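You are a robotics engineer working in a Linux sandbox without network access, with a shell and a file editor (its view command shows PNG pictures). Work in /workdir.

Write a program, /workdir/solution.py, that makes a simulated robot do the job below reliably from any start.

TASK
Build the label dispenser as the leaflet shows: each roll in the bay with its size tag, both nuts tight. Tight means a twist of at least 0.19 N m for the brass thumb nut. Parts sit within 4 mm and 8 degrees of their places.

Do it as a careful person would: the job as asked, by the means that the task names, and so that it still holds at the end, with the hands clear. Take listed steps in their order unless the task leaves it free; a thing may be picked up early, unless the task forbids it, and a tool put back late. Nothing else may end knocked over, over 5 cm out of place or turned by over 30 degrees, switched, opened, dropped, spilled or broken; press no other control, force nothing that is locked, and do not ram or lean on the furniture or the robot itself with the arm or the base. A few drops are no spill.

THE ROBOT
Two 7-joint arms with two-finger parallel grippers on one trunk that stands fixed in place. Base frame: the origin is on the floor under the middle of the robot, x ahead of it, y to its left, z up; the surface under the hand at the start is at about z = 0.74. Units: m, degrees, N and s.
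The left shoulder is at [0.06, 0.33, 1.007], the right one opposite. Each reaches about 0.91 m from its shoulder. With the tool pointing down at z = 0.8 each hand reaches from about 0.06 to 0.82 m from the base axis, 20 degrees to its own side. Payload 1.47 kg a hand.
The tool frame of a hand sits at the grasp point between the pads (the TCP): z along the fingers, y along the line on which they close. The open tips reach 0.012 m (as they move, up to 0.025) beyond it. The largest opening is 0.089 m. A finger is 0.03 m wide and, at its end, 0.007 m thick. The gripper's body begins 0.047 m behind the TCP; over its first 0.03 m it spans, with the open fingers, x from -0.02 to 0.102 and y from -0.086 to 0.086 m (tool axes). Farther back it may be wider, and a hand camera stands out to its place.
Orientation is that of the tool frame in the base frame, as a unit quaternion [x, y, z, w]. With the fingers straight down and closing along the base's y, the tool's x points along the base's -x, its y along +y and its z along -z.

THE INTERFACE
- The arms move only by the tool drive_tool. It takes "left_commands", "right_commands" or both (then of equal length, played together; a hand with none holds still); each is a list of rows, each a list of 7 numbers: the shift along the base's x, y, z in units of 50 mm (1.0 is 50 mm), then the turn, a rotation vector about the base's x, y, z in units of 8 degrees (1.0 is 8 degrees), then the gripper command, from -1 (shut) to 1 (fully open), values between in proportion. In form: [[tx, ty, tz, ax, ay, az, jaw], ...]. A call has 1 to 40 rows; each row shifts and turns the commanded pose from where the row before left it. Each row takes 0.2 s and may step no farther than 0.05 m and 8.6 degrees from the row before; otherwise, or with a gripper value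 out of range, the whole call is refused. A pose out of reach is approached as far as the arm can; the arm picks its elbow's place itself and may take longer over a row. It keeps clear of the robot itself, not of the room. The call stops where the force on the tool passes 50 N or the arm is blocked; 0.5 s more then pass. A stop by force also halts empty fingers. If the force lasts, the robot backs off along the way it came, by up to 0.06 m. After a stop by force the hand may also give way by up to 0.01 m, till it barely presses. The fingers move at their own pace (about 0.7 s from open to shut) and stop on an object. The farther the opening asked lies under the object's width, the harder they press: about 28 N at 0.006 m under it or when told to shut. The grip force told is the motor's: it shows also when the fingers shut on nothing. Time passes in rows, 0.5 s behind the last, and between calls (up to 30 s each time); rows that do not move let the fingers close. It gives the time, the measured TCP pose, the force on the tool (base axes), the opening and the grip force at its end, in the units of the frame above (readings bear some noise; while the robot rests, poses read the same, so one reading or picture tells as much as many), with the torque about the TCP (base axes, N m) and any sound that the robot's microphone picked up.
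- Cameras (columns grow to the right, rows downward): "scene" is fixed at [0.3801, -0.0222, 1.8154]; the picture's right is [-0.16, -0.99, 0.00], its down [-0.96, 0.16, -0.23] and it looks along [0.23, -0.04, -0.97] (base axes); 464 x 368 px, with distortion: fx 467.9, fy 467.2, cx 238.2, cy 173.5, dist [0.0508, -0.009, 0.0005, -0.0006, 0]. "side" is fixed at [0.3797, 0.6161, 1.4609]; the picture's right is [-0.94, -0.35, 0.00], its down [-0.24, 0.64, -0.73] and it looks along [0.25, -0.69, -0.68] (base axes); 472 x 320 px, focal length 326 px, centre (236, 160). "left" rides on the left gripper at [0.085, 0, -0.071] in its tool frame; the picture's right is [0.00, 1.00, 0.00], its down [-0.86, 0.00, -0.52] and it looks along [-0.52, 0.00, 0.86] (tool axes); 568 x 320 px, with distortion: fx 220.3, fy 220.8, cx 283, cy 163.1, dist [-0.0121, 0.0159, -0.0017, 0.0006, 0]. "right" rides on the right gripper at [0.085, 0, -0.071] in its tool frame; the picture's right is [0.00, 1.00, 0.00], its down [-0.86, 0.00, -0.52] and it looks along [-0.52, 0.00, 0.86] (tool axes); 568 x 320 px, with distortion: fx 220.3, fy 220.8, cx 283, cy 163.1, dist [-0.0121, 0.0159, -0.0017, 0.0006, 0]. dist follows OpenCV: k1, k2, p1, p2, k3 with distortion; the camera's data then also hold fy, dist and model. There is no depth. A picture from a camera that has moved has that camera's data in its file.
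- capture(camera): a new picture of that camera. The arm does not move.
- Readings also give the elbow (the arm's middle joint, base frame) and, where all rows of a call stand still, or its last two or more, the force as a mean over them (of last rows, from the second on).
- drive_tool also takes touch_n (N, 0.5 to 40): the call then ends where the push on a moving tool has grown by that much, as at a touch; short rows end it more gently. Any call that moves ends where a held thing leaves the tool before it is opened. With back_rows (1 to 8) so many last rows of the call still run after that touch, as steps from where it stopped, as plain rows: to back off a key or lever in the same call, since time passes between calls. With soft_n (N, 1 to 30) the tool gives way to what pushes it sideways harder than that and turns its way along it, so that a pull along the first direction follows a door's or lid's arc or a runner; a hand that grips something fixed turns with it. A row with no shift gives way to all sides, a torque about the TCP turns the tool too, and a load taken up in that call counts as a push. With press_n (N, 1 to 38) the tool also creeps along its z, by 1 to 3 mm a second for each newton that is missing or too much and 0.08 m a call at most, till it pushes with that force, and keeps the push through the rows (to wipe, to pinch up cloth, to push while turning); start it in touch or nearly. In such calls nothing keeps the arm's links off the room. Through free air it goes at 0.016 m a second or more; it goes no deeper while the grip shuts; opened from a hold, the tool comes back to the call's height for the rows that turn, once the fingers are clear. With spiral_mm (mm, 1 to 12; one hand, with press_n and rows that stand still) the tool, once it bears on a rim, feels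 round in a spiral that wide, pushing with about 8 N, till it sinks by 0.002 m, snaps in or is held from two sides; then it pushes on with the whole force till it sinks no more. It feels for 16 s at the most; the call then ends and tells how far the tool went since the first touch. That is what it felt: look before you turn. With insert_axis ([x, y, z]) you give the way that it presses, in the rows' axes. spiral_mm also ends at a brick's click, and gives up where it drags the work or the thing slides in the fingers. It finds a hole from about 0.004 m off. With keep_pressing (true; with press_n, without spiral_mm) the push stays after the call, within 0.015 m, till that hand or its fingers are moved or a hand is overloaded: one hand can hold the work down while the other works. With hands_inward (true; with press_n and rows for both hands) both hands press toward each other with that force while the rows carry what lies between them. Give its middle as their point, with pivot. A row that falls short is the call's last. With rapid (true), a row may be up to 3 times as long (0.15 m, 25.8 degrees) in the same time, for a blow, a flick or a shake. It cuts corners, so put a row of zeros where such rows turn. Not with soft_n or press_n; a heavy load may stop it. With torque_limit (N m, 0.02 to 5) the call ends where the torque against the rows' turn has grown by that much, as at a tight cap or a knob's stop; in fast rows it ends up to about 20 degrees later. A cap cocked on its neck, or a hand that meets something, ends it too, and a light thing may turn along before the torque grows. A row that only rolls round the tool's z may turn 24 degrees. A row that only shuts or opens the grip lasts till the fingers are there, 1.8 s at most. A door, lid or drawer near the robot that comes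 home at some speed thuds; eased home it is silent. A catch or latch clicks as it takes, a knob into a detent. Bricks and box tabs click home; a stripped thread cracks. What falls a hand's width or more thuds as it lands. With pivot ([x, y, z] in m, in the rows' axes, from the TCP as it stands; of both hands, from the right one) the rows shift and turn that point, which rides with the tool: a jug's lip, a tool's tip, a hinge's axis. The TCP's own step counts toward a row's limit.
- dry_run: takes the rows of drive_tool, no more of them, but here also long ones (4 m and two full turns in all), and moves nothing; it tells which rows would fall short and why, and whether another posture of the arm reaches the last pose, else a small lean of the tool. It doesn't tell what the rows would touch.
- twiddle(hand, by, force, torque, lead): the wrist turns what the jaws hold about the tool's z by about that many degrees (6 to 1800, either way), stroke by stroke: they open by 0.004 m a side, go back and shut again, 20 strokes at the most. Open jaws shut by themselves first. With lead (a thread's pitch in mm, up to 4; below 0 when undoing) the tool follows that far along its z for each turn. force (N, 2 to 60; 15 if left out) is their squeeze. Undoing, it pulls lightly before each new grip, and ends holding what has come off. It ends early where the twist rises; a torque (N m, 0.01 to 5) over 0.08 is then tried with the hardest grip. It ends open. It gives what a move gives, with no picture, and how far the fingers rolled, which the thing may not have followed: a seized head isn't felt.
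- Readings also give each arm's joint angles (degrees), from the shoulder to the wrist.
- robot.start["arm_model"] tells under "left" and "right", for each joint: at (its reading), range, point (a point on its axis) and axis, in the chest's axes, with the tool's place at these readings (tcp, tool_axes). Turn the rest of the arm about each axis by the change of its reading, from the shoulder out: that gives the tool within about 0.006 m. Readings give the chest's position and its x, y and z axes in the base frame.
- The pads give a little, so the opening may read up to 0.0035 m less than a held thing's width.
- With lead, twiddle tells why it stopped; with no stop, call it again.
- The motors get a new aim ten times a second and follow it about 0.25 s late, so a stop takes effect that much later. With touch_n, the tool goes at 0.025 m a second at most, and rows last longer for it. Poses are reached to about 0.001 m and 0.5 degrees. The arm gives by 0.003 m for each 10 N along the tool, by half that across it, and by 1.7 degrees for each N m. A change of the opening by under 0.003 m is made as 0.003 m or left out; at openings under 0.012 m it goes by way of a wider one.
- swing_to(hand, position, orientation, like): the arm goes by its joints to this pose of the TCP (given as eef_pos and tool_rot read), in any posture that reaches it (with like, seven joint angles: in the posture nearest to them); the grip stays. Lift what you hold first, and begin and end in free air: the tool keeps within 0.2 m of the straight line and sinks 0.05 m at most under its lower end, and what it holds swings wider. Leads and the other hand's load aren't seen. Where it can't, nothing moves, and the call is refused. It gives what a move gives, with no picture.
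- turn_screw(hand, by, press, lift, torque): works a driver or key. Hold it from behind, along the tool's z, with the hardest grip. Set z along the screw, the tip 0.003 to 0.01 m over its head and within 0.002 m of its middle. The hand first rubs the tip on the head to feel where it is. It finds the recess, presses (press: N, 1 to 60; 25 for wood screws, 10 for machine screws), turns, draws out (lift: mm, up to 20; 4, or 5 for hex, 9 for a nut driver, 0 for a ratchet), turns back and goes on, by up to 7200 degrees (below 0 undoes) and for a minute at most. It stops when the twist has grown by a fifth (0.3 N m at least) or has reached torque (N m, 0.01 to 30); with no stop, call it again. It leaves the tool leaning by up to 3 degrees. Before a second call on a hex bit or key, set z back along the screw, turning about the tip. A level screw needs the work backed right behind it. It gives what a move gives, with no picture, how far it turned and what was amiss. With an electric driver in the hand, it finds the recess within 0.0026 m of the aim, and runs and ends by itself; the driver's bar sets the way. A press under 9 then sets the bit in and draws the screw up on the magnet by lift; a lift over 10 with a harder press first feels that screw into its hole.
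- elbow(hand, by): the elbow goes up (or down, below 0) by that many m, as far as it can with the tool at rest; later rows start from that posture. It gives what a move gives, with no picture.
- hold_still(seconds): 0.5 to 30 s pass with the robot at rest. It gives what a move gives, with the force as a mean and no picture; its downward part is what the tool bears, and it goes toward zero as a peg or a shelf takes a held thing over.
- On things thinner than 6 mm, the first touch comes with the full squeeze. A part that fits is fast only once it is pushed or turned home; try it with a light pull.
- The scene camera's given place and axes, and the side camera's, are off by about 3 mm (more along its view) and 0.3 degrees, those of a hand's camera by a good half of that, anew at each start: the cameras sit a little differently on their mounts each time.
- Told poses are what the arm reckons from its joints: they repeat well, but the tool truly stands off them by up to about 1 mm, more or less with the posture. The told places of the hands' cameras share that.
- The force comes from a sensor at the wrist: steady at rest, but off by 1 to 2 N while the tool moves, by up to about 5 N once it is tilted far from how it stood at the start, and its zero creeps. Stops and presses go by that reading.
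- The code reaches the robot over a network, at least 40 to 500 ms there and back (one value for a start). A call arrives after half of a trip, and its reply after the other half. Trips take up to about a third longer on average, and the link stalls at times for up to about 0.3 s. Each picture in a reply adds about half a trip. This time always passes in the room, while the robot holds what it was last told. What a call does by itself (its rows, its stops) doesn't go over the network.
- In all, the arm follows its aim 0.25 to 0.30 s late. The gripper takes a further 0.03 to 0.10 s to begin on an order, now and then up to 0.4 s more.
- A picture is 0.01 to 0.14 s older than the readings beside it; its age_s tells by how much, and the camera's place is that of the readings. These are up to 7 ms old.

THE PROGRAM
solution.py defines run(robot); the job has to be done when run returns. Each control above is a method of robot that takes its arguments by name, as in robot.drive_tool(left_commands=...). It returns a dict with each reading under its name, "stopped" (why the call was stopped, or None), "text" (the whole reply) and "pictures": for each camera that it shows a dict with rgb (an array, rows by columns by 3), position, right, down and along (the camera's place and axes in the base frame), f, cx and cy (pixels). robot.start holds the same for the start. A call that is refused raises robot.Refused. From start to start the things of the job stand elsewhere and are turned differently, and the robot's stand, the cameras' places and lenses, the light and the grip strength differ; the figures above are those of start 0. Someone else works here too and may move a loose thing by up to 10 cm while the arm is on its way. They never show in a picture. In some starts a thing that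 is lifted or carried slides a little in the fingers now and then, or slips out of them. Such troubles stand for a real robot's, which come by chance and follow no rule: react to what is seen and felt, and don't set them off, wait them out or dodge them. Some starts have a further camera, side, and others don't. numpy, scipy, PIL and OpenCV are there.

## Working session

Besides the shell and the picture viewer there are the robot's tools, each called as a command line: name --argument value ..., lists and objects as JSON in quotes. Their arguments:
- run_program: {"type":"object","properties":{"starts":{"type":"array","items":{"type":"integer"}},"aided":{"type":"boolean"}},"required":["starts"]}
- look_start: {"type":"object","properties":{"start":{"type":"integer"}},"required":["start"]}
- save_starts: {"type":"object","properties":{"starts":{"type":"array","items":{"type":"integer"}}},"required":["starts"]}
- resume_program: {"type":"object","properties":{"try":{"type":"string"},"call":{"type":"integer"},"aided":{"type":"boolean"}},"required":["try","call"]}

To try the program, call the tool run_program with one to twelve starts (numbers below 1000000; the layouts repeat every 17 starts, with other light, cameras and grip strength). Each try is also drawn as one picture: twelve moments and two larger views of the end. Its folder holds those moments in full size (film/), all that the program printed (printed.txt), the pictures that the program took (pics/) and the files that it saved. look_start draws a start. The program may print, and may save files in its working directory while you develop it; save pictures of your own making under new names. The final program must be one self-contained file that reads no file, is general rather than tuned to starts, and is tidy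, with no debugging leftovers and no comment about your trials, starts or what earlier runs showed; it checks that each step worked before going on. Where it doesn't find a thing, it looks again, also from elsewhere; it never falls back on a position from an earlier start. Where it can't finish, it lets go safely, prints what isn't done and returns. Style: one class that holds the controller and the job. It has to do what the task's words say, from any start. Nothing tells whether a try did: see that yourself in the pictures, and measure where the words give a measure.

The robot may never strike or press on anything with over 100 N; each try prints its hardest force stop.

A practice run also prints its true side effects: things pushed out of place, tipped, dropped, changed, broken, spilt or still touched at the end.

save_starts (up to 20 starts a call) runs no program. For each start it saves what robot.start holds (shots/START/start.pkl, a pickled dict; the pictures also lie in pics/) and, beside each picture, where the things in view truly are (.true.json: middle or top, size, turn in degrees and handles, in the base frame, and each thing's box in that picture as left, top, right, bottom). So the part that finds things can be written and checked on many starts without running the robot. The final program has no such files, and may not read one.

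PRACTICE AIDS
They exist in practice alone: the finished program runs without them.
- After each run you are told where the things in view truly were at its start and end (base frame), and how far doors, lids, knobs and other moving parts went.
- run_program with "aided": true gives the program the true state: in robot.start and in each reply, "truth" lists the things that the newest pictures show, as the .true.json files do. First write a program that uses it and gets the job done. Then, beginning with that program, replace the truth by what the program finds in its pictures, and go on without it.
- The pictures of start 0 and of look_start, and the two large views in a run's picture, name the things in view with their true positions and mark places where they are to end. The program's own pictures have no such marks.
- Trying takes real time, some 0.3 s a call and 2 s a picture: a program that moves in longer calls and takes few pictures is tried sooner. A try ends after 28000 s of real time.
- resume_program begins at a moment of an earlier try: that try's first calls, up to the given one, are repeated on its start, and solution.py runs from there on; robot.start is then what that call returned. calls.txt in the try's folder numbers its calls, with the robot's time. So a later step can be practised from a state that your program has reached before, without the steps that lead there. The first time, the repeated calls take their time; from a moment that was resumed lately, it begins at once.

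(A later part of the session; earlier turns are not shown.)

```bash
cd /workdir && cat src/e_search.py src/f_ground.py
```

```text
# ---------------------------------------------------------------- finding parts

def open_pixels(view, known):
    """A map, at a third of the picture's size, of where no known thing covers the view."""
    grid = np.stack(np.meshgrid(*(np.arange(1, n + 2, 3) for n in view.size)), -1)
    eye = view.pose[:3, 3]
    far = eye + 2 * sight_lines(view, grid)
    free = np.ones(len(far), bool)
    for model, T, grow in list(known) + view.blockers:
        back = inverse(T)
        free &= ~blocked(model, apply(back, eye), apply(back, far), grow)
    return free.reshape(grid.shape[:2])


def colours_at(view, free, points, colours):
    """How well points (camera frame) match colours, and whether nothing known hides them."""
    pixels = project(view, points)
    u, v = np.moveaxis(np.clip(pixels + .5, 0, view.size - 1).astype(np.int32), -1, 0)
    return view.colours[colours, v, u] / np.float32(255), free[v // 3, u // 3] & in_picture(view, pixels, 0)


def colour_score(kind, views, masks, poses, count=96):
    """For many poses at once, how far the pictures have the part's colours within its outline and not round it."""
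    aspects, (score, agreed, asked) = kind.aspects, np.zeros((3, len(poses)))
    gain, toll = np.resize(np.float32([1.5, 1.5, -3.6]), count), np.resize(np.float32([.22, .22, 0]), count)
    for view, free in zip(views, masks):
        C = (inverse(view.pose) @ poses).astype(np.float32)
        reach = kind.model.radius * view.focal[0] / np.maximum(C[:, 2, 3], .05)
        near = in_picture(view, project(view, C[:, :3, 3]), -reach[:, None])
        R, centres = C[near, :3, :3], C[near, None, :3, 3]
        side = (-(centres @ R)[:, 0] @ DIRECTIONS.T).argmax(1)
        colours = aspects.colours[side, :count]
        match, shown = colours_at(view, free, aspects.points[side, :count] @ np.swapaxes(R, 1, 2) + centres, colours)
        size = np.minimum(aspects.areas[side] * view.focal[0] ** 2 / (centres[:, 0] ** 2).sum(1) / 300, 1)
        score[near] += size * ((match * gain - toll) * shown).mean(1)
        own = shown & (colours == kind.colour) & (gain > 0)
        agreed[near] += size * (match * own).mean(1)
        asked[near] += size * own.mean(1)
    return np.minimum(score, score * agreed / (asked + .1))


def scattered(poses, spread, count, rng, frame=np.eye(3)):
    """Random poses round each of the given ones; spread is in m and rad along the frame's axes."""
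    noise = (rng.normal(size=(len(poses), count, 6)) * spread).reshape(-1, 2, 3) @ frame.T
    noise[::count] = 0
    result = np.repeat(poses, count, 0)
    result[:, :3, 3] += noise[:, 0]
    result[:, :3, :3] = Rotation.from_rotvec(noise[:, 1]).as_matrix() @ result[:, :3, :3]
    return result


def resting_poses(kind, views, masks, levels, area, rng, tilt=0., count=60000):
    """Random ways for a part to lie on given levels in an area (middle, half sizes), where the pictures have its colour.

    Most of them lean, by about tilt."""
    eyes, rays = np.zeros((2, 0, 3))
    for view, free in zip(views, masks):
        v, u = np.nonzero(view.colours[kind.colour] > 150)
        pixels = rng.permutation(np.c_[u, v][free[v // 3, u // 3]])[:6000]
        if len(pixels):
            rays = np.vstack([rays, sight_lines(view, pixels)])
            eyes = np.vstack([eyes, np.tile(view.pose[:3, 3], (len(pixels), 1))])

    def reaching(heights):
        return eyes + rays * ((heights - eyes[:, 2]) / np.minimum(rays[:, 2], -1e-3))[:, None]

    inside = np.flatnonzero((np.abs(reaching(max(levels))[:, :2] - area[0][:2]) < np.add(area[1], .03)).all(1))
    if not len(inside):
        return np.zeros((0, 4, 4))
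    pick = rng.choice(inside, count)
    eyes, rays = eyes[pick], rays[pick]
    rests = np.array(kind.rests + kind.rests[:1])
    which = rng.integers(len(rests), size=count)
    poses = np.tile(np.eye(4), (count, 1, 1))
    yaws = rng.uniform(0, 4, (count, 1))
    yaws[::3] = np.round(yaws[::3])  # things on trays tend to lie square
    leans = rng.normal(size=(count, 3)) * [tilt, tilt, 0] * rng.choice([0, .5, 1.2], (count, 1))
    poses[:, :3, :3] = (Rotation.from_rotvec(leans) * Rotation.from_rotvec(yaws * np.pi / 2 * Z)).as_matrix() @ rests[which]
    poses[:, 2, 3] = rng.choice(levels, count) - (np.float32(poses[:, 2, :3]) @ np.float32(kind.model.corners.T)).min(1)
    own = kind.probes.points[kind.probes.colours == kind.colour]
    offsets = (poses[:, :3, :3] @ rng.choice(own, count)[..., None])[..., 0]
    spots = reaching(poses[:, 2, 3] + offsets[:, 2])
    poses[:, :2, 3] = (spots - offsets)[:, :2]
    agreed, asked = np.zeros((2, count))
    for view, free in zip(views, masks):
        match, shown = colours_at(view, free, apply(inverse(view.pose), spots), kind.colour)
        agreed, asked = agreed + match * shown, asked + shown
    _, cell, crowd = np.unique(np.round(spots[:, :2] / .025) @ [1, 1000], return_inverse=True, return_counts=True)
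    chance = (agreed / (asked + 1)) ** 2 / (crowd[cell] + 30) * (np.abs(poses[:, :2, 3] - area[0][:2]) < area[1]).all(1)
    best = np.argsort(-chance / rng.random(count))[:count // 6]
    return poses[best[chance[best] > 0]]


def outline_gap(kind, A, B):
    """How far (m) the part's ends are apart in two poses, its symmetries aside."""
    error = gap(A, nearest_twin(kind, B, A))
    return np.linalg.norm(error[:3]) + np.linalg.norm(error[3:]) * kind.model.radius


def nearest_twin(kind, T, other):
    """Of the poses that look the same as T, the one that is turned most like the other."""
    twins = T @ kind.symmetries
    twin = twins[np.einsum('nij,ij->n', twins[:, :3, :3], other[:3, :3]).argmax()]
    if kind.round:
        R = twin[:3, :3].T @ other[:3, :3]
        twin = twin @ pose(rotation=turn(Z, np.arctan2(R[1, 0] - R[0, 1], R[0, 0] + R[1, 1]) / DEG))
    return twin


def settled(kind, T):
    """T with a round part's y axis level, and without a tilt that is too small to be real."""
    if kind.round:
        axis = T[:3, 2]
        y = unit(np.cross(Z if abs(axis[2]) < .95 else X, axis))
        T = pose(T[:3, 3], np.c_[np.cross(y, axis), y, axis])
    up = T[:3, :3] @ (np.eye(3)[np.abs(T[2, :3]).argmax()] * np.sign(T[2, :3]))
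    tilt = np.cross(up, Z)
    return nudged(T, np.r_[0, 0, 0, tilt]) if np.linalg.norm(tilt) * kind.model.radius < 2.5 * MM else T


def best_poses(kind, views, masks, poses, spread, rng, count, frame=np.eye(3)):
    """Distinct poses among the given ones that fit the colours best, each improved by random steps."""
    def distinct(poses, scores, count, apart):
        kept = []
        ends = np.abs(poses[:, :3, :3]) @ kind.model.corners.max(0)
        marks = np.c_[poses[:, :3, 3], ends, poses[:, :3, 2] * kind.model.radius * (len(kind.symmetries) == 24)]
        while len(kept) < count and len(scores) and scores.max() > -np.inf:
            kept.append(scores.argmax())
            scores[np.linalg.norm(marks - marks[kept[-1]], axis=1) < apart] = -np.inf
        return poses[kept]

    size = kind.model.radius
    poses = distinct(poses, colour_score(kind, views, masks, poses, 36), 4 * count, .25 * min(size, .06))
    if not len(poses):
        return poses
    for scale, probes in ((1.5, 48), (1, 48), (.7, 48), (.5, 96), (.35, 96), (.25, 96), (.15, 96)):
        trials = scattered(poses, np.multiply(spread, scale), 40, rng, frame)
        scores = colour_score(kind, views, masks, trials, probes).reshape(len(poses), -1)
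        poses = trials.reshape(len(poses), -1, 4, 4)[np.arange(len(poses)), scores.argmax(1)]
        if scale < .6:
            poses = distinct(poses, scores.max(1), count, .15 * min(size, .04))
    return poses


def judge(kind, views, T, known):
    """How well a pose agrees with the pictures: shares of edges and of colours found, and points in view.

    Pictures from near count for more."""
    sums, count, probes = np.zeros((3, 2)), 0, kind.probes
    for view in views:
        C = inverse(view.pose) @ T
        points, tangents = visible_edges(view, kind.model, T, known)
        if len(points) > 8:
            offset, weight = match_edges(view, *edge_lines(view, C, points, tangents), 1.)
            edges = np.minimum(weight / .3, 1) * np.exp(-.5 * (offset / .9) ** 2)
            seen = (unit(inverse(C)[:3, 3] - probes.points) * probes.normals).sum(1) > .2
            seen[seen] = in_sight(view, apply(T, probes.points[seen]), known)
            u, v = (project(view, apply(C, probes.points[seen])) + .5).astype(int).T
            colours = view.colours[probes.colours[seen], v, u] / 255
            nearness = min((view.focal[0] / max(C[2, 3], .1) / 1000) ** 2, 2)
            sums += nearness * np.array([(a.sum(), len(a)) for a in (edges, colours, colours[probes.colours[seen] == kind.colour])])
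            count += len(points)
    edges, *colours = (sums[:, 0] + [0, 2, 2]) / (sums[:, 1] + [1, 4, 4])
    return Record(pose=T, edges=edges, colour=min(colours), seen=count / len(kind.model.points), quality=edges * min(colours))


def loose_spread(kind):
    """How well the pose of a part that has been found is known."""
    swing = min(7 * DEG, 2.5 * MM / kind.model.radius)
    return np.array([2 * MM, 2 * MM, 1.5 * MM, swing / 3, swing / 3, swing])


def convincing(fit):
    return fit.edges > .5 and fit.colour > .4 and fit.seen > .4


def beyond_doubt(fit):
    return convincing(fit) and fit.edges > .62


def letter_up(kind, views, T, known):
    """A tag's pose, turned in its plane so that the edge which its letter is nearest to is the top."""
    band = np.array(list(product(np.linspace(-7, 7, 12), (0,), np.linspace(7.5, 12, 5)))) * MM
    turns, ink = [T @ pose(rotation=turn(Y, a)) for a in range(0, 360, 90)], np.zeros((4, 2))
    for view, (k, turned) in product(views, enumerate(turns)):
        line = view.pose[:3, 3] - T[:3, 3]
        facing = unit(line) @ T[:3, 1]
        points = apply(turned, band + 1.5 * MM * np.sign(facing) * Y)
        points = points[in_sight(view, points, known) & ((points[:, 2] > view.table + 18 * MM) | (abs(T[2, 1]) > .5))]
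        if abs(facing) > .3 and len(points):
            pixels = project(view, apply(inverse(view.pose), points))
            slope = np.hypot(*(sample(image, pixels)[:, 0] for image in view.slope))
            ink[k] += facing ** 2 / (line @ line) * np.array([slope.sum(), len(slope)])
    ink = ink[:, 0] / (ink[:, 1] + .1 * ink[:, 1].max() + 1e-9)
    return turns[(ink - np.roll(ink, 2) + .005 * np.array([turned[2, 2] for turned in turns])).argmax()]


def edge_terms(kind, views, T, known, count=10000):
    """For each view that shows the part, up to so many of its visible edge points and their tangents."""
    terms = [(view, *visible_edges(view, kind.model, T, known)) for view in views]
    return [(view, p[::len(p) // count + 1], t[::len(p) // count + 1]) for view, p, t in terms if len(p) > 8]


def edge_score(terms, poses):
    """For many poses at once, how much of the part's edges falls on edges in the pictures."""
    score = np.zeros(len(poses))
    for view, points, tangents in terms:
        if len(points):
            pixels, normals = edge_lines(view, inverse(view.pose) @ poses, points, tangents)
            strength = (contrast(view, pixels, normals) ** 2).sum(-1) * in_picture(view, pixels)
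            score += (strength / (strength + .05 ** 2)).sum(1)
    return score


def shaken(kind, views, T, known, spread, rng, frame=np.eye(3)):
    """The pose near T with the best edge score."""
    terms = edge_terms(kind, views, T, known, 120)
    poses = T[None]
    for scale, count, keep in ((1, 400, 8), (.4, 40, 4), (.15, 40, 1)):
        poses = scattered(poses, np.multiply(spread, scale), count, rng, frame)
        poses = poses[np.argsort(-edge_score(terms, poses), kind='stable')[:keep]]
    return poses[0]


def slid(kind, views, T, known, reach):
    """A long part slid along itself, by reach at most, to where its ends and holes show."""
    terms = []
    for view, points, tangents in edge_terms(kind, views, T, known):
        across = np.abs(tangents @ kind.length) < .6
        terms.append((view, points[across], tangents[across]))
    shifts = np.linspace(-reach, reach, 2 * int(reach / MM) + 1)
    poses = np.array([T @ pose(shift * kind.length) for shift in shifts])
    return poses[((edge_score(terms, poses) + 1) * (1 - .2 * np.abs(shifts) / reach)).argmax()]


def refine(kind, views, T, known, spread, frame=np.eye(3), reaches=((3, 2.5, 2, 1.5), (1.2, 1, .8, .7))):
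    """Fits a pose to the pictures' edges and judges it."""
    for stage in reaches:
        terms = edge_terms(kind, views, T, known, 400)
        backs = [inverse(view.pose) for view, _, _ in terms]

        def moved(x, start=T):
            return nudged(start, np.r_[frame @ x[:3], frame @ x[3:]])

        T = moved(align(terms, lambda x: backs @ moved(x) if terms else [], spread, stage)[0])
    return judge(kind, views, T, known)


def anchor(view, base, known):
    """Takes the arm's small error of place out of a view, by where the base shows in it."""
    points, tangents = visible_edges(view, base.kind.model, base.pose, known, 2)
    if len(points) > 60:
        x = align([(view, points, tangents)], lambda x: [inverse(nudged(view.pose, x)) @ base.pose],
                  [.6 * MM] * 3 + [.08 * DEG] * 3, (2, 1.5, 1.2, 1, .8))[0]
        view.pose = nudged(view.pose, x)


# ---------------------------------------------------------------- height maps (1 mm cells, base frame)

MAP_CORNER, MAP_SIZE = np.array([100, -770]), np.array([900, 1500])


def cells(points):
    """Row and column of the map under points."""
    index = np.clip((points[..., :2] * 1000 - MAP_CORNER).astype(np.int32), 0, MAP_SIZE - 1)
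    return index[..., 0], index[..., 1]


def stamp(ground, model, T):
    """Raises a height map to the top of a model."""
    for piece in model.pieces:
        i, j = cells(apply(T, piece.ends.reshape(-1, 3)))
        x, y = (np.arange(k.min(), k.max() + 1) + corner + .5 for k, corner in zip((i, j), MAP_CORNER))
        normals = piece.planes[:, :3] @ T[:3, :3].T
        room = piece.planes[:, 3] + normals @ T[:3, 3] - (x[:, None, None] * normals[:, 0] + y[:, None] * normals[:, 1]) * MM
        up = normals[:, 2] > -1e-6
        levels = room / np.where(up, np.maximum(normals[:, 2], 1e-6), normals[:, 2])
        top, bottom = levels[..., up].min(2), levels[..., ~up].max(2)
        window = ground[i.min():i.max() + 1, j.min():j.max() + 1]
        window[:] = np.where(top >= bottom, np.maximum(window, top), window)


def widened(ground, margin):
    """A height map with everything on it grown sideways by a margin (mm)."""
    shape = cv2.MORPH_ELLIPSE if margin < 8 else cv2.MORPH_RECT
    return cv2.dilate(ground, cv2.getStructuringElement(shape, (2 * margin + 1,) * 2))


def headroom(ground, poses, points):
    """For each pose, the least height of its points above a height map."""
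    result = np.zeros(len(poses))
    for first in range(0, len(poses), 200):
        some = poses[first:first + 200].astype(np.float32)
        placed = points.astype(np.float32) @ np.swapaxes(some[:, :3, :3], 1, 2) + some[:, None, :3, 3]
        result[first:first + 200] = (placed[..., 2] - ground[cells(placed)]).min(1)
    return result


HAND_BALLS = np.array([[0, 28, -5, 30], [0, -28, -5, 30], [0, 45, -55, 45], [0, -45, -55, 45], [85, 0, -72, 34],
                       [0, 0, -110, 62], [0, 0, -180, 55], [0, 0, -250, 65]]) * MM


def arm_balls(arm, joints, load=()):
    """Spheres (x, y, z, radius) that cover an arm, its hand and the points (tool frame) of its load."""
    tools, points, _ = forward(arm, joints)
    balls = np.vstack([HAND_BALLS] + [np.r_[p, 20 * MM] for p in load])
    centres = [balls[:, :3] @ np.swapaxes(tools[:, :3, :3], 1, 2) + tools[:, None, :3, 3]]
    for a, b in ((0, 3), (3, 5)):
        centres.append(points[:, a, None] + np.linspace(0, 1, 5)[:, None] * (points[:, b] - points[:, a])[:, None])
    radii = np.r_[balls[:, 3], np.full(10, .085)]
    return np.concatenate([np.concatenate(centres, 1), np.tile(radii[:, None], (len(joints), 1, 1))], 2)


def ball_gap(some, others):
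    """For each row of spheres, its least distance from one set of spheres."""
    distance = np.linalg.norm(some[:, :, None, :3] - others[:, :3], axis=3)
    return (distance - some[:, :, None, 3] - others[:, 3]).min((1, 2))
```

```bash
cd /workdir && cat src/g_motion.py
```

```text
# ---------------------------------------------------------------- the controller and the job

HANDS = ('left', 'right')
OTHER = dict(zip(HANDS, HANDS[::-1]))
WIDEST = 89  # mm between the open fingers
TWIST = .26  # N m on a tight nut
PITCH = 1.  # mm
STANDOFF = .16  # from where a hand comes in to take a part over from the other
# Ways to fit the hand in, the best first: play of each finger, margin beside it and room under it (mm), then a toll.
FITS = ((6, 4, 1, 0), (3, 4, 1, .6), (6, 2, -1.2, 1.3), (3, 2, -1.2, 1.8), (2, 1, -1.2, 3))
LENS = np.array([85, 0, -70.7]) * MM  # a hand camera's place in its tool frame
LINK = solid([cylinder(2, 75, -40, 380)], step=100)
STAND = solid([box((-200, 165), (-465, 465), (650, 745)), box((-100, 50), (-80, 80), (0, 650))] +
              [cylinder(2, 68, 745, 1000, (60, y)) for y in (330, -330)], step=100)


def downward(yaw, pitch=0.):
    """Tool orientation: fingers down, camera towards the robot; then pitched away from the camera and yawed."""
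    return turn(Z, yaw) @ turn(Y, -pitch) @ np.diag([-1., 1, -1])


class Setback(Exception):
    """A step did not go as planned; it can be tried again."""


class Assembler:
    """Drives the robot, keeps track of where the parts are and builds the dispenser."""

    def __init__(self, robot):
        self.robot = robot
        self.state = dict(robot.start)
        self.rng = np.random.default_rng(0)
        chest = pose(self.state['chest position'], Rotation.from_matrix(np.array(self.state['chest axes']).T).as_matrix())
        self.arms = {hand: make_arm(self.state['arm_model'][hand], chest) for hand in HANDS}
        self.jaw = {hand: WIDEST for hand in HANDS}
        self.held = dict.fromkeys(HANDS)
        self.cast = {}
        self.mount = {camera: np.eye(4) for camera in (*HANDS, 'scene')}
        self.drift = {camera: np.zeros(3) for camera in self.mount}
        self.misreadings, self.lens = {}, {}
        for hand in HANDS:
            camera = camera_pose(self.state['pictures'][hand])
            self.lens[hand] = pose(LENS, self.reading(hand)[:3, :3].T @ camera[:3, :3])
            self.misreadings[hand] = [camera[:3, 3] - apply(self.reading(hand), LENS)]
        self.table = .74
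        self.base = Record(kind=make_base(), pose=None)
        self.parts = make_kit()
        for part in self.parts:
            part.pose, part.seen, part.hold, part.width, part.done = None, None, None, 0, False
        self.boards = np.zeros(MAP_SIZE, np.float32)
        self.wood, self.bare = np.ones(MAP_SIZE // 4, np.uint8), np.zeros(MAP_SIZE // 4, np.uint8)
        self.maps, self.failed = {}, []

    # ------------------------------------------------------------ readings

    def note(self, reply):
        self.state.update(reply)
        for hand, part in self.held.items():
            if part:
                part.pose = self.tool(hand) @ part.hold
        return reply

    def reading(self, hand):
        return pose(self.state[hand + '_eef_pos'], Rotation.from_quat(self.state[hand + '_tool_rot']).as_matrix())

    def tool(self, hand):
        """A tool's pose: its reading, corrected by what the pictures have shown."""
        return shifted(self.reading(hand), np.median(self.misreadings[hand][-15:], 0) + self.drift[hand])

    def joints(self, hand):
        return np.array(self.state[hand + '_joint angles'])

    def opening(self, hand):
        return min(self.state[hand + '_opening'] / MM, WIDEST)

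    def hand(self, hand):
        return hand_model(int(round(self.opening(hand))))

    # ------------------------------------------------------------ what stands in the way

    def lying(self, but=()):
        """The parts that are known to be on the table or in the dispenser."""
        return [p for p in self.parts if p.pose is not None and p.hold is None and not any(p is q for q in but)]

    def shapes(self, but=()):
        return [(p.kind.model, p.pose, .5 * MM) for p in self.lying(but)]

    def ground(self, margin, but=(), wary=False):
        """Height map, grown by a margin (mm).

        A wary one also allows for holders, for things beside the kit and for loose parts that get moved."""
        parts = self.lying(but) + [self.base] * (self.base.pose is not None)
        key = (wary, b''.join(p.pose.tobytes() for p in parts), self.boards.sum())
        if key not in self.maps:
            ground = self.boards + np.float32(self.table)
            if wary:
                ground[:] = self.table + .11
                if parts:
                    i, j = cells(np.vstack([apply(p.pose, p.kind.model.corners) for p in parts]))
                    ground[:i.max() + 30, max(j.min() - 70, 0):j.max() + 70] = self.table + .025
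                for part in (p for p in self.lying(but) if not p.done):
                    corners = apply(part.pose, part.kind.model.corners)
                    i, j = cells(corners)
                    window = ground[max(i.min() - 85, 0):i.max() + 85, max(j.min() - 85, 0):j.max() + 85]
                    window[:] = np.maximum(window, min(corners[:, 2].max(), self.table + .09))
            for part in parts:
                stamp(ground, part.kind.model, part.pose)
            if self.base.pose is not None:
                stamp(ground, LEAFLET, self.base.pose)
            self.maps = dict(list(self.maps.items())[-2:])
            self.maps[key] = {0: ground}
        levels = self.maps[key]
        if margin not in levels:
            levels[margin] = widened(levels[0], margin)
        return levels[margin]

    def load(self, hand, step):
        """Points (tool frame) on what a hand holds."""
        part = self.held[hand]
        if not part:
            return np.zeros((0, 3))
        points = apply(part.hold, np.vstack([part.kind.model.points, part.kind.model.skin]))
        return points[np.unique(np.round(points / step), axis=0, return_index=True)[1]]

    def in_free_air(self, hand, tools, spare=0.):
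        """Which tool poses keep the hand, as it is or opened, and its load well above everything."""
        models = [self.hand(hand)] + [hand_model(WIDEST)] * (not self.held[hand])
        points = np.vstack([m.fingers[::4] for m in models] + [models[-1].body, self.load(hand, 12 * MM)])
        return headroom(self.ground(16, wary=True), tools, points) > 12 * MM + spare

    def arm_gap(self, hand, joints):
        """For rows of joint angles, how far the arm is from the other one."""
        other = OTHER[hand]
        balls = arm_balls(self.arms[other], self.joints(other)[None], self.load(other, .03))[0]
        if self.held[other]:  # it is about to go down
            balls = np.vstack([balls, balls - [0, 0, self.held[other].kind.entry + .015, 0]])
        return ball_gap(arm_balls(self.arms[hand], joints, self.load(hand, .03)), balls)

    # ------------------------------------------------------------ moving

    def drive(self, hand, target=None, opening=None, step=.03, wait=1, **guard):
        """A straight move and a change of the opening (mm). Tells why it stopped early, if it did."""
        if opening is not None:
            self.jaw[hand] = opening
        jaw = float(np.clip(2 * self.jaw[hand] / WIDEST - 1, -1, 1))
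        rows = [[0.] * 6 + [jaw]] * wait
        if target is not None:
            error = gap(self.tool(hand), target)
            count = int(np.clip(max(np.linalg.norm(error[:3]) / step, np.linalg.norm(error[3:]) / (6 * DEG)) + 1, 1, 40 - wait))
            rows = [[*map(float, error / count / np.repeat([.05, 8 * DEG], 3)), jaw]] * count + rows
        return self.note(self.robot.drive_tool(**{hand + '_commands': rows}, **guard))['stopped']

    def glide(self, hand, target, exact=False, **how):
        """A straight move through free air."""
        for _ in range(3):
            stopped = self.drive(hand, target, **how)
            if stopped:
                raise Setback(stopped)
            if np.linalg.norm(gap(self.tool(hand), target)[:3]) < (.45 * MM if exact else 3 * MM):
                return
        if np.linalg.norm(gap(self.tool(hand), target)[:3]) > 3 * MM:
            raise Setback('the arm falls short')

    def swing(self, hand, target, joints):
        """A move by the joints, in legs short enough to stay on the path that was checked. False if it is refused."""
        start = self.joints(hand)
        legs = int(np.abs(joints - start)[:6].max() / 60) + 1
        path = np.linspace(start, joints, legs + 1)[1:]
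        target = shifted(target, (self.reading(hand) - self.tool(hand))[:3, 3])
        for T, like in zip([*forward(self.arms[hand], path)[0][:-1], target], path):
            try:
                reply = self.robot.swing_to(hand=hand, position=T[:3, 3].tolist(), like=like.tolist(),
                                            orientation=Rotation.from_matrix(T[:3, :3]).as_quat().tolist())
            except self.robot.Refused:
                return False
            if self.note(reply)['stopped']:
                raise Setback(reply['stopped'])
        return True

    def route(self, hand, target, spare):
        """The shortest way to a pose of the form: straight up, a swing with height to spare, straight down."""
        arm, lifts = self.arms[hand], np.array([0, .025, .05, .08, .12, .16, .2, .25])
        ends = []
        for T, roll in ((self.tool(hand), self.joints(hand)[6]), (target, None)):
            poses = np.array([shifted(T, lift * Z) for lift in lifts])
            joints, reached = postures(arm, poses, roll)
            ends.append(Record(poses=poses, joints=joints, good=reached))
        up, down = ends
        up.joints[0], up.good[0] = self.joints(hand), True
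        for end in ends:
            end.good = end.good & self.in_free_air(hand, end.poses, spare)
        pairs = product(np.flatnonzero(up.good), np.flatnonzero(down.good))
        for i, j in sorted(pairs, key=lambda pair: sum(pair) + np.count_nonzero(pair)):
            path = np.linspace(up.joints[i], down.joints[j], int(np.abs(down.joints[j] - up.joints[i]).max() / 2.5) + 2)
            if self.in_free_air(hand, forward(arm, path)[0], spare).all():
                room = self.arm_gap(hand, np.vstack([up.joints[:i + 1], path, down.joints[:j + 1]]))
                return Record(up=up.poses[i] if i else None, over=down.poses[j], joints=down.joints[j], down=j > 0,
                              crowded=room.min() < min(.02, room[0] - .005))

    def travel(self, hand, target, down=True, yielding=False):
        """Takes a hand to a pose, or without down to the free air above it; higher ways are tried after a refusal.

        If the arms would come close, the other one goes aside first, or a yielding one backs away from it."""
        other = OTHER[hand]
        for spare in (0, .04, .08):
            way = self.route(hand, target, spare)
            if way and way.crowded:
                if yielding:
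                    away = unit((self.tool(hand) - self.tool(other))[:3, 3] * [1, 1, 0])
                    self.glide(hand, shifted(self.tool(hand), .08 * away + .04 * Z))
                elif not self.held[other]:
                    self.park(other, yielding=True)
                way = self.route(hand, target, spare)
            if not way or way.crowded:
                break
            if way.up is not None:
                self.glide(hand, way.up)
            if self.swing(hand, way.over, way.joints):
                if way.down and down:
                    self.glide(hand, target)
                return
        self.failed.append(target)
        raise Setback('there is no free way for the %s hand' % hand)

    def park(self, hand, yielding=False):
        """Takes a hand aside."""
        side = np.sign(self.arms[hand].points[0, 1])
        target = pose([.36, .54 * side, self.table + .25], downward(120 * side))
        if np.linalg.norm(gap(self.tool(hand), target)[:3]) > .01:
            self.travel(hand, target, yielding=yielding)
```

```bash
cd /workdir && cat src/h_look.py
```

```text
    # ------------------------------------------------------------ looking

    def true_pose(self, view):
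        return shifted(view.told, self.drift[view.camera]) @ self.mount[view.camera]

    def look(self, camera):
        """A new picture, with the robot's own parts noted as things that hide others."""
        picture = self.robot.capture(camera=camera)['pictures'][camera]
        if camera not in self.cast:
            self.cast[camera] = colour_cast(picture)
        view = make_view(picture, self.cast[camera])
        view.camera, view.table = camera, self.table
        view.pose = self.true_pose(view)
        if camera in HANDS:
            self.misreadings[camera].append(view.told[:3, 3] - apply(self.reading(camera), LENS))
        view.blockers.append((STAND, np.eye(4), 0))
        for hand in HANDS:
            own = hand == camera
            view.blockers.append((self.hand(hand).seen if own else self.hand(hand).whole, self.tool(hand), (1 if own else 2) * MM))
            points = forward(self.arms[hand], self.joints(hand)[None])[1][0]
            for a, b in () if own else ((0, 3), (3, 5)):
                R = Rotation.align_vectors([points[b] - points[a]], [Z])[0].as_matrix()
                view.blockers.append((LINK, pose(points[a], R), 0))
        return view

    def viewpoints(self, hand, points, distance, hiding=(), earlier=(), facing=None):
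        """Tool poses, the best first, from which a hand's camera sees points well.

        earlier: places that they were seen from; facing: a line to look along, if possible."""
        centre = points.mean(0)
        aim = self.lens[hand][:3, :3] @ unit(np.array([0, -.15, 1]))
        pitches, fars = ((-25, -5, 15, 35), (1, 1.3, 1.7)) if facing is None else ((15, 30, 45), (1, 1.25, 1.5, 1.8, 2.2))
        tools = np.array([pose(centre - R @ (self.lens[hand][:3, 3] + distance * far * aim), R) for far in fars
                          for R in (downward(yaw, pitch) for yaw in range(0, 360, 20) for pitch in pitches)])
        joints, good = postures(self.arms[hand], tools)
        good[good] = self.in_free_air(hand, tools[good])
        if self.held[OTHER[hand]]:
            good[good] = self.arm_gap(hand, joints[good]) > .04
        tools, joints = tools[good], joints[good]
        eyes = (tools @ self.lens[hand])[:, :3, 3]
        lines = unit(eyes - centre)
        cost = np.linalg.norm(eyes - centre, axis=1) / distance * .7 + np.abs(joints - self.joints(hand)).sum(1) / 900
        for eye in earlier:
            cost += 6 * np.maximum(lines @ unit(eye - centre) - .6, 0)
        if facing is not None:
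            cost += 2 * (1 - np.abs(lines @ facing))
        near = [(m, inverse(T), grow) for m, T, grow in hiding if np.linalg.norm(T[:3, 3] - centre) < m.radius + .25]
        order = cost.argsort()[:40]
        for k in order:
            hidden = np.zeros(len(points), bool)
            for model, back, grow in near + [(hand_model(WIDEST).seen, inverse(tools[k]), 2 * MM)]:
                hidden |= blocked(model, apply(back, eyes[k]), apply(back, points), grow)
            local = apply(inverse(tools[k] @ self.lens[hand]), points)
            hidden |= (np.abs(local[:, :2]) > local[:, 2:] * [1.2, .68]).any(1)
            cost[k] += 3 * hidden.mean()
        return tools[sorted(order, key=lambda k: cost[k])]

    def turn_to(self, hand, points, distance, **wishes):
        """Moves a hand to where its camera sees points."""
        for T in self.viewpoints(hand, points, distance, **wishes)[:6]:
            try:
                self.travel(hand, T)
            except Setback:
                continue
            if self.jaw[hand] < WIDEST:
                self.drive(hand, opening=WIDEST)
            return
        raise Setback('the %s hand finds no place to look from' % hand)

    def look_at(self, hand, points, distance, **wishes):
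        self.turn_to(hand, points, distance, **wishes)
        return self.look(hand)

    def nearer_hand(self, position):
        return min(HANDS, key=lambda hand: np.linalg.norm(position - self.arms[hand].points[0]))

    def rough_base(self, view):
        """The base's pose by one picture, if it shows there."""
        kind, masks = self.base.kind, [open_pixels(view, [])]
        spread = np.array([8 * MM, 8 * MM, 1e-6, 1e-6, 1e-6, 3 * DEG])
        guesses = resting_poses(kind, [view], masks, [self.table], ((.6, 0), (.3, .5)), self.rng)
        guesses = [T @ pose(rotation=turn(Z, a)) for T in best_poses(kind, [view], masks, guesses, spread, self.rng, 2)
                   for a in (0, 180)]
        fits = [refine(kind, [view], shaken(kind, [view], T, [], spread * .7, self.rng), [], spread) for T in guesses]
        fit = max(fits, key=lambda fit: fit.quality, default=None)
        if fit and fit.colour > .6 and fit.edges > .55:
            return fit.pose

    def find_base(self):
        """Finds the base, from the scene camera or else from a hand, and looks at it closely with both hands."""
        for hand in HANDS:
            self.park(hand)
        self.base.pose = self.rough_base(self.look('scene'))
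        for hand, y in product(HANDS, (0, .15, -.15)):
            if self.base.pose is None:
                self.base.pose = self.rough_base(self.look_at(hand, np.array([[.55, y, self.table]]), .3))
        if self.base.pose is None:
            raise Setback('the base is nowhere to be seen')
        corners = apply(self.base.pose, np.array(list(product((-.08, 0, .08), (-.14, 0, .14), (.01,)))))
        views = []
        for hand in HANDS[::-1]:
            for _ in range(3):
                views.append(self.look_at(hand, corners, .24, earlier=[v.pose[:3, 3] for v in views if v.camera == hand]))
        self.calibrate(views)
        return views

    def calibrate(self, views):
        """Fits the base's pose and the cameras' seats to the pictures of the base and of the fingers."""
        kind, fingers = self.base.kind, fingertip_model(self.opening('left'))
        own = []
        for hand in HANDS:
            seat, eye = inverse(self.lens[hand]), self.lens[hand][:3, 3]
            keep = fingers.points[:, 2] > fingers.corners[:, 2].max() - 27 * MM
            keep &= ~blocked(fingers, eye, 2 * fingers.points - eye, -.25 * MM)
            terms = [(view, fingers.points[keep][k::2], fingers.tangents[keep][k::2])
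                     for k, view in zip((0, 1, 0), (v for v in views if v.camera == hand))]
            x = align(terms, lambda x: [inverse(twist(x)) @ seat] * len(terms), [2 * MM] * 3 + [.17 * DEG] * 3,
                      (7, 6, 5, 4, 3, 3, 2, 2, 1.5, 1, 1, .7))[0]
            self.mount[hand] = twist(x)
            own += terms
        for view in views:
            view.pose = self.true_pose(view)

        spread = np.array([4 * MM, 4 * MM, 2 * MM, 1e-6, 1e-6, .7 * DEG])
        guesses = [shaken(kind, views, self.base.pose, [], spread * k, self.rng) for k in (1, 1.5, 2, 2)]
        fit = max((refine(kind, views, T, [], spread) for T in guesses), key=lambda fit: fit.edges)
        if fit.edges < .45:
            raise Setback('the base does not show clearly')

        terms = [(view, *visible_edges(view, kind.model, fit.pose, [], 2)) for view in views] + own

        def unpack(x):
            return (nudged(fit.pose, x[:6]), dict(zip(HANDS, x[6:12].reshape(2, 3))),
                    {hand: self.mount[hand] @ twist(d) for hand, d in zip(HANDS, x[12:24].reshape(2, 6))})

        def transforms(x):
            base, drift, mount = unpack(x)
            cameras = [nudged(shifted(v.told, drift[v.camera]) @ mount[v.camera], d) for v, d in zip(views, x[24:].reshape(-1, 6))]
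            return ([inverse(camera) @ base for camera in cameras] +
                    [inverse(self.lens[v.camera] @ mount[v.camera]) for v, _, _ in own])

        x = align(terms, transforms, np.r_[spread, [.5 * MM] * 6, ([1.5 * MM] * 3 + [.17 * DEG] * 3) * 2,
                                          ([.3 * MM] * 3 + [.035 * DEG] * 3) * len(views)])[0]
        self.base.pose, drift, mount = unpack(x)
        self.drift.update(drift)
        self.mount.update(mount)
        self.table = self.base.pose[2, 3]
        for view in views:
            view.pose = self.true_pose(view)

    def scan(self, areas, distance, rounds=2, views=()):
        """Pictures of areas (centre, half sizes) of the table, each from several sides."""
        new = []
        for centre, half in areas:
            points = centre + np.array(list(product((-1, 0, 1), (-1, 0, 1), (0,)))) * [*half, 0]
            hand = self.nearer_hand(centre)
            earlier = [v.pose[:3, 3] for v in views if angle(v.pose[:3, 2], centre - v.pose[:3, 3]) < 25]
            for _ in range(rounds):
                try:
                    new.append(self.look_at(hand, points, distance, earlier=earlier))
                    earlier.append(new[-1].pose[:3, 3])
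                except Setback:
                    break
        return new

    def table_areas(self):
        """The table round the base, in pieces that fit into one picture."""
        spots = [(x, y) for y in (-.3, .31) for x in (-.15, .03)] + [(-.17, 0)]
        return [(apply(self.base.pose, [x, y, .02]), (.1, .13)) for x, y in spots]

    def map_table(self, views):
        """Notes where the trays are, and where table and trays are bare and smooth."""
        x, y = np.meshgrid(*(np.arange(2, n, 4) + corner for n, corner in zip(MAP_SIZE, MAP_CORNER)), indexing='ij')
        middle, half = self.work_area()
        inside = (np.abs(x * MM - middle[0]) < half[0]) & (np.abs(y * MM - middle[1]) < half[1])
        points = np.c_[x[inside] * MM, y[inside] * MM, np.full(inside.sum(), self.table + 7 * MM)]
        known = [(model, T, 2 * MM) for model, T, _ in self.shapes() + self.fixed_shapes()]
        sums = np.zeros((3, len(points)))
        for view in views:
            rays = points - view.pose[:3, 3]
            weight = np.maximum(-unit(rays)[:, 2] - .3, 0) / (rays ** 2).sum(1) * in_sight(view, points, known)
            pixels = project(view, apply(inverse(view.pose), points))
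            slope = np.sqrt(sum(sample(image, pixels) ** 2 for image in view.slope).sum(1))
            sums += weight * [np.ones(len(points)), sample(view.colours[COLOURS.index('wood')], pixels) / 255, np.minimum(slope, .06)]
        seen = sums[0] > 1
        for grid, values in ((self.wood, sums[1] > .3 * sums[0]), (self.bare, sums[2] < .022 * sums[0])):
            grid[inside] = np.where(seen, values, grid[inside])
        trays = cv2.morphologyEx(self.wood, cv2.MORPH_OPEN, np.ones((2, 2)))
        trays = cv2.morphologyEx(trays, cv2.MORPH_CLOSE, np.ones((5, 5)))
        self.boards = np.kron(trays, np.full((4, 4), 8 * MM, np.float32))

    # ------------------------------------------------------------ finding the parts

    def work_area(self):
        """Middle and half sizes of the table's part that the kit is spread over."""
        return apply(self.base.pose, -.02 * X), (.235, .59)

    def fixed_shapes(self):
        return [(self.base.kind.model, self.base.pose, .2 * MM), (LEAFLET, self.base.pose, 0)]

    def fit(self, part, views, T, spread, frame=np.eye(3), slide=.012):
        """Fits a part to the pictures, from a pose that is known within spread (along the frame's axes)."""
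        kind, known = part.kind, self.shapes([part]) + self.fixed_shapes()
        views = [dulled(view) for view in views] if kind.glossy else views
        fits = []
        for start in (T, shaken(kind, views, T, known, spread, self.rng, frame)):
            if kind.model.radius > .1:
                start = slid(kind, views, refine(kind, views, start, known, spread, frame, ((2, 1.5, 1),)).pose, known, slide)
            fits.append(refine(kind, views, start, known, 2 * spread, frame))
        return max(fits, key=lambda fit: fit.quality)

    def fit_loose(self, part, views, T, slide=.012):
        """Fits a part that lies about; a round one is also tried the other way round."""
        spread = loose_spread(part.kind)
        fit = self.fit(part, views, T, spread, slide=slide)
        if len(part.kind.symmetries) == 24:
            flipped = self.fit(part, views, fit.pose @ pose(rotation=turn(X, 180)), spread)
            return max(fit, flipped, key=lambda fit: fit.quality)
        return fit

    def search(self, part, views, area=None):
        """The best fit for a part, leaving out what other parts account for; None if it doesn't show.

        Within a given area (middle, half sizes) it may have fallen: it can lean, and lie on the base."""
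        fallen = area is not None
        kind = part.kind = fallen and part.kind.fallen or part.kind
        masks = [open_pixels(view, self.shapes([part]) + self.fixed_shapes()[fallen:]) for view in views]
        levels = self.table + np.array([0, 8, 8, 16] + [0, 8, 8, 21, 28, 38, 50, 62] * fallen) * MM
        tilt = fallen * min(35 * DEG, 25 * MM / kind.model.radius)
        guesses = resting_poses(kind, views, masks, levels, area or self.work_area(), self.rng, tilt)
        swing = min(25 * DEG, 8 * MM / kind.model.radius)
        spread = np.array([6 * MM, 6 * MM, 2 * MM, swing / 3, swing / 3, swing]) * ([1, 1, 2, 3, 3, 1] if fallen else 1)
        guesses = list(best_poses(kind, views, masks, guesses, spread, self.rng, 5))
        if fallen:
            guesses += [T for T in (part.seen, self.seat(part)) if T is not None and (np.abs(T[:2, 3] - area[0][:2]) < area[1]).all()]
        best = None
        for T in guesses:
            fit = self.fit_loose(part, views, self.fit(part, views, T, spread / 2.5, slide=.045).pose if fallen else T, .045)
            if convincing(fit) and (not best or fit.quality > best.quality):
                best = fit
            if best and best.edges > .64 and best.colour > .6 and not fallen:
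                break
        return best

    def survey(self):
        """Finds the base, the parts and the trays. What doesn't show is looked for again from other sides."""
        views = self.find_base()
        order = ('roll', 'red strip', 'divider', 'cheek', 'silver strip', 'roller', 'tag', 'nut')
        for rounds in (2, 1, 1):
            views += self.scan(self.table_areas(), .24, rounds, views)
            for name, part in product(order, self.parts):
                fit = part.kind.name.endswith(name) and part.pose is None and self.search(part, views)
                if fit:
                    part.pose = part.seen = fit.pose
            if len(self.lying()) == len(self.parts):
                break
        self.map_table(views)
```

```bash
cd /workdir && cat src/i_plan.py
```

```text
    # ------------------------------------------------------------ planning

    def seat(self, part):
        """Where a part is to end up."""
        return self.base.pose @ part.seat

    def release_pose(self, part):
        """Where a part is let go to get into its seat."""
        return shifted(self.seat(part), part.kind.drop * Z)

    def stances(self, hand, part, T, grips, tilt, but=(), slanting=False):
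        """The tool poses in which a hand that comes straight down can take or leave a part at T.

        Each has its grip, the opening to use, the joint angles and a cost. With slanting, the hand may also
        come down behind the pose, by the distance back, and go on along its fingers."""
        kind = part.kind
        tools = ((settled(kind, T) @ kind.symmetries)[:, None] @ grips.poses).reshape(-1, 4, 4)
        slant, lean = (np.arccos(np.clip(value, -1, 1)) / DEG for value in (-tools[:, 2, 2], np.hypot(*tools[:, :2, 1].T)))
        index = np.flatnonzero((slant < tilt) & (lean < (60 if slanting else 32)))
        tools, grip = tools[index], index % len(grips.poses)
        own = np.zeros(MAP_SIZE, np.float32)
        stamp(own, kind.model, T)
        cost, (opening, back) = np.full(len(tools), np.inf), np.zeros((2, len(tools)))
        for (play, margin, least, toll), width, behind in product(FITS, np.unique(grips.widths[grip]), (0, .025)[:1 + slanting]):
            wide = int(np.clip(width + 2 * play, 13, WIDEST))
            left = np.flatnonzero(np.isinf(cost) & (grips.widths[grip] == width))
            ground, opened, ready = self.ground(margin, [part, *but]), hand_model(wide), tools @ pose(-behind * Z)
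            tests = [(ground, tools, opened.fingers, least), (ground, tools, hand_model(width).fingers, least),
                     (own, ready, hand_model(wide - 3).fingers, 1), (own, ready, opened.body, 1),
                     (self.ground(margin + 2, [part, *but]), tools, opened.body, 1)]
            tests += [(ground, ready, np.vstack([opened.fingers, opened.body]), 1)] * bool(behind)
            for heights, poses, points, room in tests:
                left = left[headroom(heights, poses[left], points) > room * MM]
            if behind:
                left = left[[slides_on(kind.model, inverse(T) @ tool, wide - 3) for tool in tools[left]]]
            cost[left], opening[left], back[left] = toll + 20 * behind, wide, behind
        cost += grips.costs[grip] / 2 + (slant[index] / 40) ** 2 + (lean[index] / (40 if slanting else 20)) ** 2
        for bad in self.failed:
            cost += 2 * ((np.linalg.norm(tools[:, :2, 3] - bad[:2, 3], axis=1) < .012) & (tools[:, 2, 3] > bad[2, 3] - .06) &
                         (np.abs(tools[:, :3, 1] @ bad[:3, 1]) > .9))
        keep = np.flatnonzero(np.isfinite(cost))
        joints = np.zeros((len(tools), 7))
        for lift in (.12, 0):
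            if len(keep):
                joints[keep], reached = postures(self.arms[hand], [shifted(tool, lift * Z) for tool in tools[keep]])
                keep = keep[reached]
        cost += .6 * np.linalg.norm(T[:3, 3] - self.arms[hand].points[0]) - .3 + np.abs(joints[:, 6]) / 900 + np.maximum(60 - joints[:, 3], 0) / 40
        return [Record(hand=hand, number=grip[k], grip=grips.poses[grip[k]], width=grips.widths[grip[k]], cost=cost[k],
                       pose=tools[k] @ inverse(grips.poses[grip[k]]), opening=opening[k], back=back[k], joints=joints[k])
                for k in keep[cost[keep].argsort()]]

    def plan(self, part, start, goal, but=(), memo=None, fallen=False):
        """The best way for one hand to take a part from one pose to another, if there is one."""
        memo = {} if memo is None else memo

        def stances(hand, T, tilt, slanting):
            key = hand, T.tobytes(), tilt, slanting, fallen
            if key not in memo:
                memo[key] = self.stances(hand, part, T, part.kind.grips[fallen], tilt, but, slanting)
            return memo[key]

        best = None
        for tilt, enough in ((18, 1.6 + 3 * fallen), (38, 2.6 + 3 * fallen), (66, np.inf)):
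            for hand in HANDS:
                takes, leaves = stances(hand, start, tilt, fallen), {}
                for leave in stances(hand, goal, tilt, False) if takes else ():
                    leaves.setdefault(leave.number, []).append(leave)
                for take in takes:
                    for leave in leaves.get(take.number, ()):
                        cost = take.cost + leave.cost + np.abs(take.joints - leave.joints).sum() / 600
                        if not best or cost < best.cost:
                            best = Record(part=part, take=take, leave=leave, cost=cost, meeting=None, aside=False)
            if best and best.cost < enough:
                break
        return best

    def meeting(self, take, grip):
        """A pose in free air in which a part that one hand has taken can be gripped by the other."""
        a, b = take.grip[:3, 2], grip[:3, 2]
        down, across = -Z, -Y * np.sign(self.arms[take.hand].points[0, 1])
        R = np.c_[down, across, np.cross(down, across)] @ np.c_[unit(a + b), unit(a - b), unit(np.cross(b, a))].T
        choices = np.array(list(product((.34, .42), (.15, .22), (0, 25, -25, 50, -50), (0, 20, -20), (0, 15, -15))))
        poses = np.array([pose([x, 0, self.table + height], turn(Z, yaw) @ turn(Y, lean) @ turn(X, roll) @ R)
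                          for x, height, yaw, lean, roll in choices])
        cost, links = np.abs(choices) @ [0, 10, .01, .02, .03], []
        for hand, tools in ((take.hand, poses @ take.grip), (OTHER[take.hand], poses @ grip)):
            arm = self.arms[hand]
            joints, reached = postures(arm, tools)
            far, reached_far = postures(arm, tools @ pose(-STANDOFF * Z))
            cost[~(reached & reached_far & self.in_free_air(hand, tools, .02)) | (np.abs(far - joints).max(1) > 60)] = np.inf
            cost += np.abs(joints[:, 6]) / 300 + np.maximum(25 - np.abs(joints[:, 5]), 0) / 10
            links.append(arm_balls(arm, joints)[:, len(HAND_BALLS) - 2:])
        for k in cost.argsort():
            if np.isfinite(cost[k]) and ball_gap(links[0][k:k + 1], links[1][k])[0] > .02:
                return poses[k]

    def plan_passing(self, part, start, goal):
        """The best way for one hand to take a part and pass it to the other, which leaves it at the goal."""
        kind, options = part.kind, []
        for hand in HANDS:
            takes = self.stances(hand, part, start, kind.grips[1], 66, slanting=True)[:60]
            leaves = self.stances(OTHER[hand], part, goal, kind.grips[1], 38)[:60] if takes else ()
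            for take, leave, twin in product(takes, leaves, kind.symmetries):
                opposed = take.grip[:3, 2] @ twin[:3, :3] @ leave.grip[:3, 2]
                if -.6 < opposed < .55:
                    options.append((take.cost + leave.cost + abs(opposed) + 2, take, leave, twin))
        for cost, take, leave, twin in sorted(options, key=lambda option: option[0])[:3000]:
            if hands_clear(take.grip, take.width, twin @ leave.grip, leave.width):
                meeting = self.meeting(take, twin @ leave.grip)
                if meeting is not None:
                    return Record(part=part, take=take, leave=leave, cost=cost, meeting=(meeting, meeting @ twin), aside=False)

    def clear_spots(self, part, near):
        """A few bare, level places beside the base and well away from all parts, the nearest first."""
        ground = self.ground(0, [part])[2::4, 2::4]
        level = cv2.morphologyEx(ground, cv2.MORPH_GRADIENT, np.ones((2, 2))) < MM
        room, apart = (4 * MM * cv2.distanceTransform(np.uint8(free), cv2.DIST_L2, 3)
                       for free in (level & (cv2.medianBlur(self.bare, 3) > 0), ground < self.table + .01))
        size = part.kind.model.radius
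        i, j = np.nonzero((room > .45 * size + .008) & (apart > size + .012))
        spots = np.c_[(np.c_[i, j] * 4 + 2 + MAP_CORNER) * MM, ground[i, j]]
        cost = np.linalg.norm(spots - near, axis=1) - 2 * np.minimum(apart[i, j], size + .05) - 3 * np.minimum(room[i, j], .035)
        cost[apply(inverse(self.base.pose), spots)[:, 0] > .09] = np.inf
        found = []
        while len(found) < 6 and np.isfinite(cost).any():
            found.append(spots[cost.argmin()])
            cost[np.linalg.norm(spots - found[-1], axis=1) < .07] = np.inf
        return found

    def plan_aside(self, part, near, fallen=False):
        """The best way to set a part down at a clear spot from which it can go on to its seat."""
        kind, best, memo = part.kind, None, {}
        if kind.round:
            rests = kind.rests[:1] + [turn(Z, yaw) @ R for R in kind.rests[:2] for yaw in range(0, 360, 90) if abs(R[2, 2]) < .5]
        else:
            rests = [turn(Z, yaw) @ R for R in kind.rests[1:2] for yaw in range(0, 360, 90)]
        for k, spot in enumerate(self.clear_spots(part, near)[:6 - 3 * fallen]):
            for rest in rests:
                R = self.base.pose[:3, :3] @ rest
                goal = pose(spot - (kind.model.corners @ R[2]).min() * Z, R)
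                first = self.plan(part, part.pose, goal, memo=memo, fallen=fallen)
                if first and (not best or first.cost < best.total - 1):
                    second = (self.plan(part, goal, self.release_pose(part), memo=memo) if kind.round else
                              self.plan_passing(part, goal, self.release_pose(part)))
                    if second and (not best or first.cost + second.cost < best.total):
                        best, first.total, first.aside = first, first.cost + second.cost, True
            if best and (best.total < 3 + 2 * k or fallen):
                break
        return best

    def neighbours(self, part, position, within):
        """The other loose parts near a place, the nearest first."""
        def distance(other):
            return depth(other.kind.model, apply(inverse(other.pose), [position]))[0]

        return sorted((p for p in self.lying([part]) if not p.done and distance(p) < within), key=distance)

    def make_room(self, roll, place):
        """The move that takes a roll further from a place."""
        return self.plan_aside(roll, roll.pose[:3, 3] + .15 * unit(roll.pose[:3, 3] - place))

    def next_move(self, part):
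        """What to do about a part: take it to its seat, take a roll out of its way, or set it down elsewhere."""
        kind, goal, place = part.kind, self.release_pose(part), part.pose[:3, 3]
        move = self.plan(part, part.pose, goal)
        cost = move.cost if move else np.inf
        rolls = [other for spot in (place, goal[:3, 3]) for other in self.neighbours(part, spot, .1) if other.kind.name.endswith('roll')]
        for roll in rolls if cost > 2.6 else ():
            freed = self.plan(part, part.pose, goal, [roll])
            aside = freed and freed.cost < cost - 1.4 and self.make_room(roll, place)
            if aside:
                return aside
        if cost > 4:
            moves = [move, self.plan(part, part.pose, goal, fallen=True), not kind.round and self.plan_passing(part, part.pose, goal)]
            move = min(filter(None, moves), key=lambda move: move.cost, default=None)
            cost = move.cost if move else np.inf
        for fallen in (False, True):
            aside = cost > (9 if fallen else 4) and (fallen or kind.round) and self.plan_aside(part, (place + goal[:3, 3]) / 2, fallen)
            if aside and aside.total + 1 < cost:
                return aside
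        for roll in () if move else rolls:
            move = move or self.make_room(roll, place)
        return move

    def plan_drag(self, part):
        """A stroke that takes a part to where there is more room round it: the hand, its pose on the part and the shift.

        Last comes how much further it goes, and back again, to push a tray away from it."""
        model, T = part.kind.model, part.pose
        points, top = apply(T, model.points[::2]), apply(T, model.skin[model.normals @ T[2, :3] > .6])
        top = top[np.linalg.norm(top - T[:3, 3], axis=1).argsort()]
        spots = top[[0, *spread_out(top[:len(top) * 2 // 3 + 1], 6)]] if len(top) else top
        others = [shape for shape in self.shapes([part]) + self.fixed_shapes()
                  if np.linalg.norm(shape[1][:3, 3] - T[:3, 3]) < shape[0].radius + model.radius + .08]
        boards = self.boards + self.table

        def room(shift):
            return np.min([depth(other, apply(inverse(P), points + shift + 1.5 * MM * Z)) for other, P, _ in others], 0)

        def crowding(shift):
            return np.mean((self.ground(12, [part])[cells(points + shift)] > points[:, 2].min() + 2 * MM) +
                           2. * (fixed[cells(points + shift)] > points[:, 2].min() + 2 * MM))

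        fixed = np.zeros(MAP_SIZE, np.float32)
        for other, P, _ in others:
            stamp(fixed, other, P)
        fixed, tight, fingers = widened(fixed, 14), widened(fixed, 2), hand_model(0)
        strokes = []
        for length, a in product((.015, .03, .06), range(0, 360, 30)):
            shift = self.base.pose[:3, :3] @ turn(Z, a) @ X * length
            pushes = (boards[cells(points + shift)] > points[:, 2] + 3 * MM).mean() > .1
            spare = pushes * .016 * unit(shift)
            path = np.linspace(0, 1, 6)[1:, None] * (shift + spare)
            if (length < .02 or not pushes) and min(room(step).min() for step in path) > min(room(0).min(), 0) - MM:
                strokes.append((crowding(shift) + 3 * length + .2 * self.rng.random(), shift, spare, () if pushes else path))
        for _, shift, spare, path in sorted(strokes, key=lambda stroke: stroke[0]):
            for spot in spots:
                tools = np.array([pose(spot + fingertip(0) * MM * Z, downward(yaw + gap(np.eye(4), self.base.pose)[5] / DEG))
                                  for yaw in range(0, 360, 30)])
                for step in (0 * shift, *path):
                    moved = np.array([shifted(tool, step) for tool in tools]).reshape(-1, 4, 4)
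                    tools = tools[headroom(tight, moved, np.vstack([fingers.fingers, fingers.body])) > 0]
                tools = tools[headroom(boards, tools, fingers.fingers) > -MM] if spot[2] > self.table + .009 else tools
                hand = self.nearer_hand(spot)
                if len(tools):
                    joints, reached = postures(self.arms[hand], tools)
                    along = np.abs(tools[:, :3, 0] @ T[:3, :3] @ part.kind.length)
                    if reached.any():
                        return hand, tools[(np.abs(joints[:, 6]) / 900 - along + 9 * ~reached).argmin()], shift, spare
        raise Setback('no hand can get at the %s' % part.kind.name)
```

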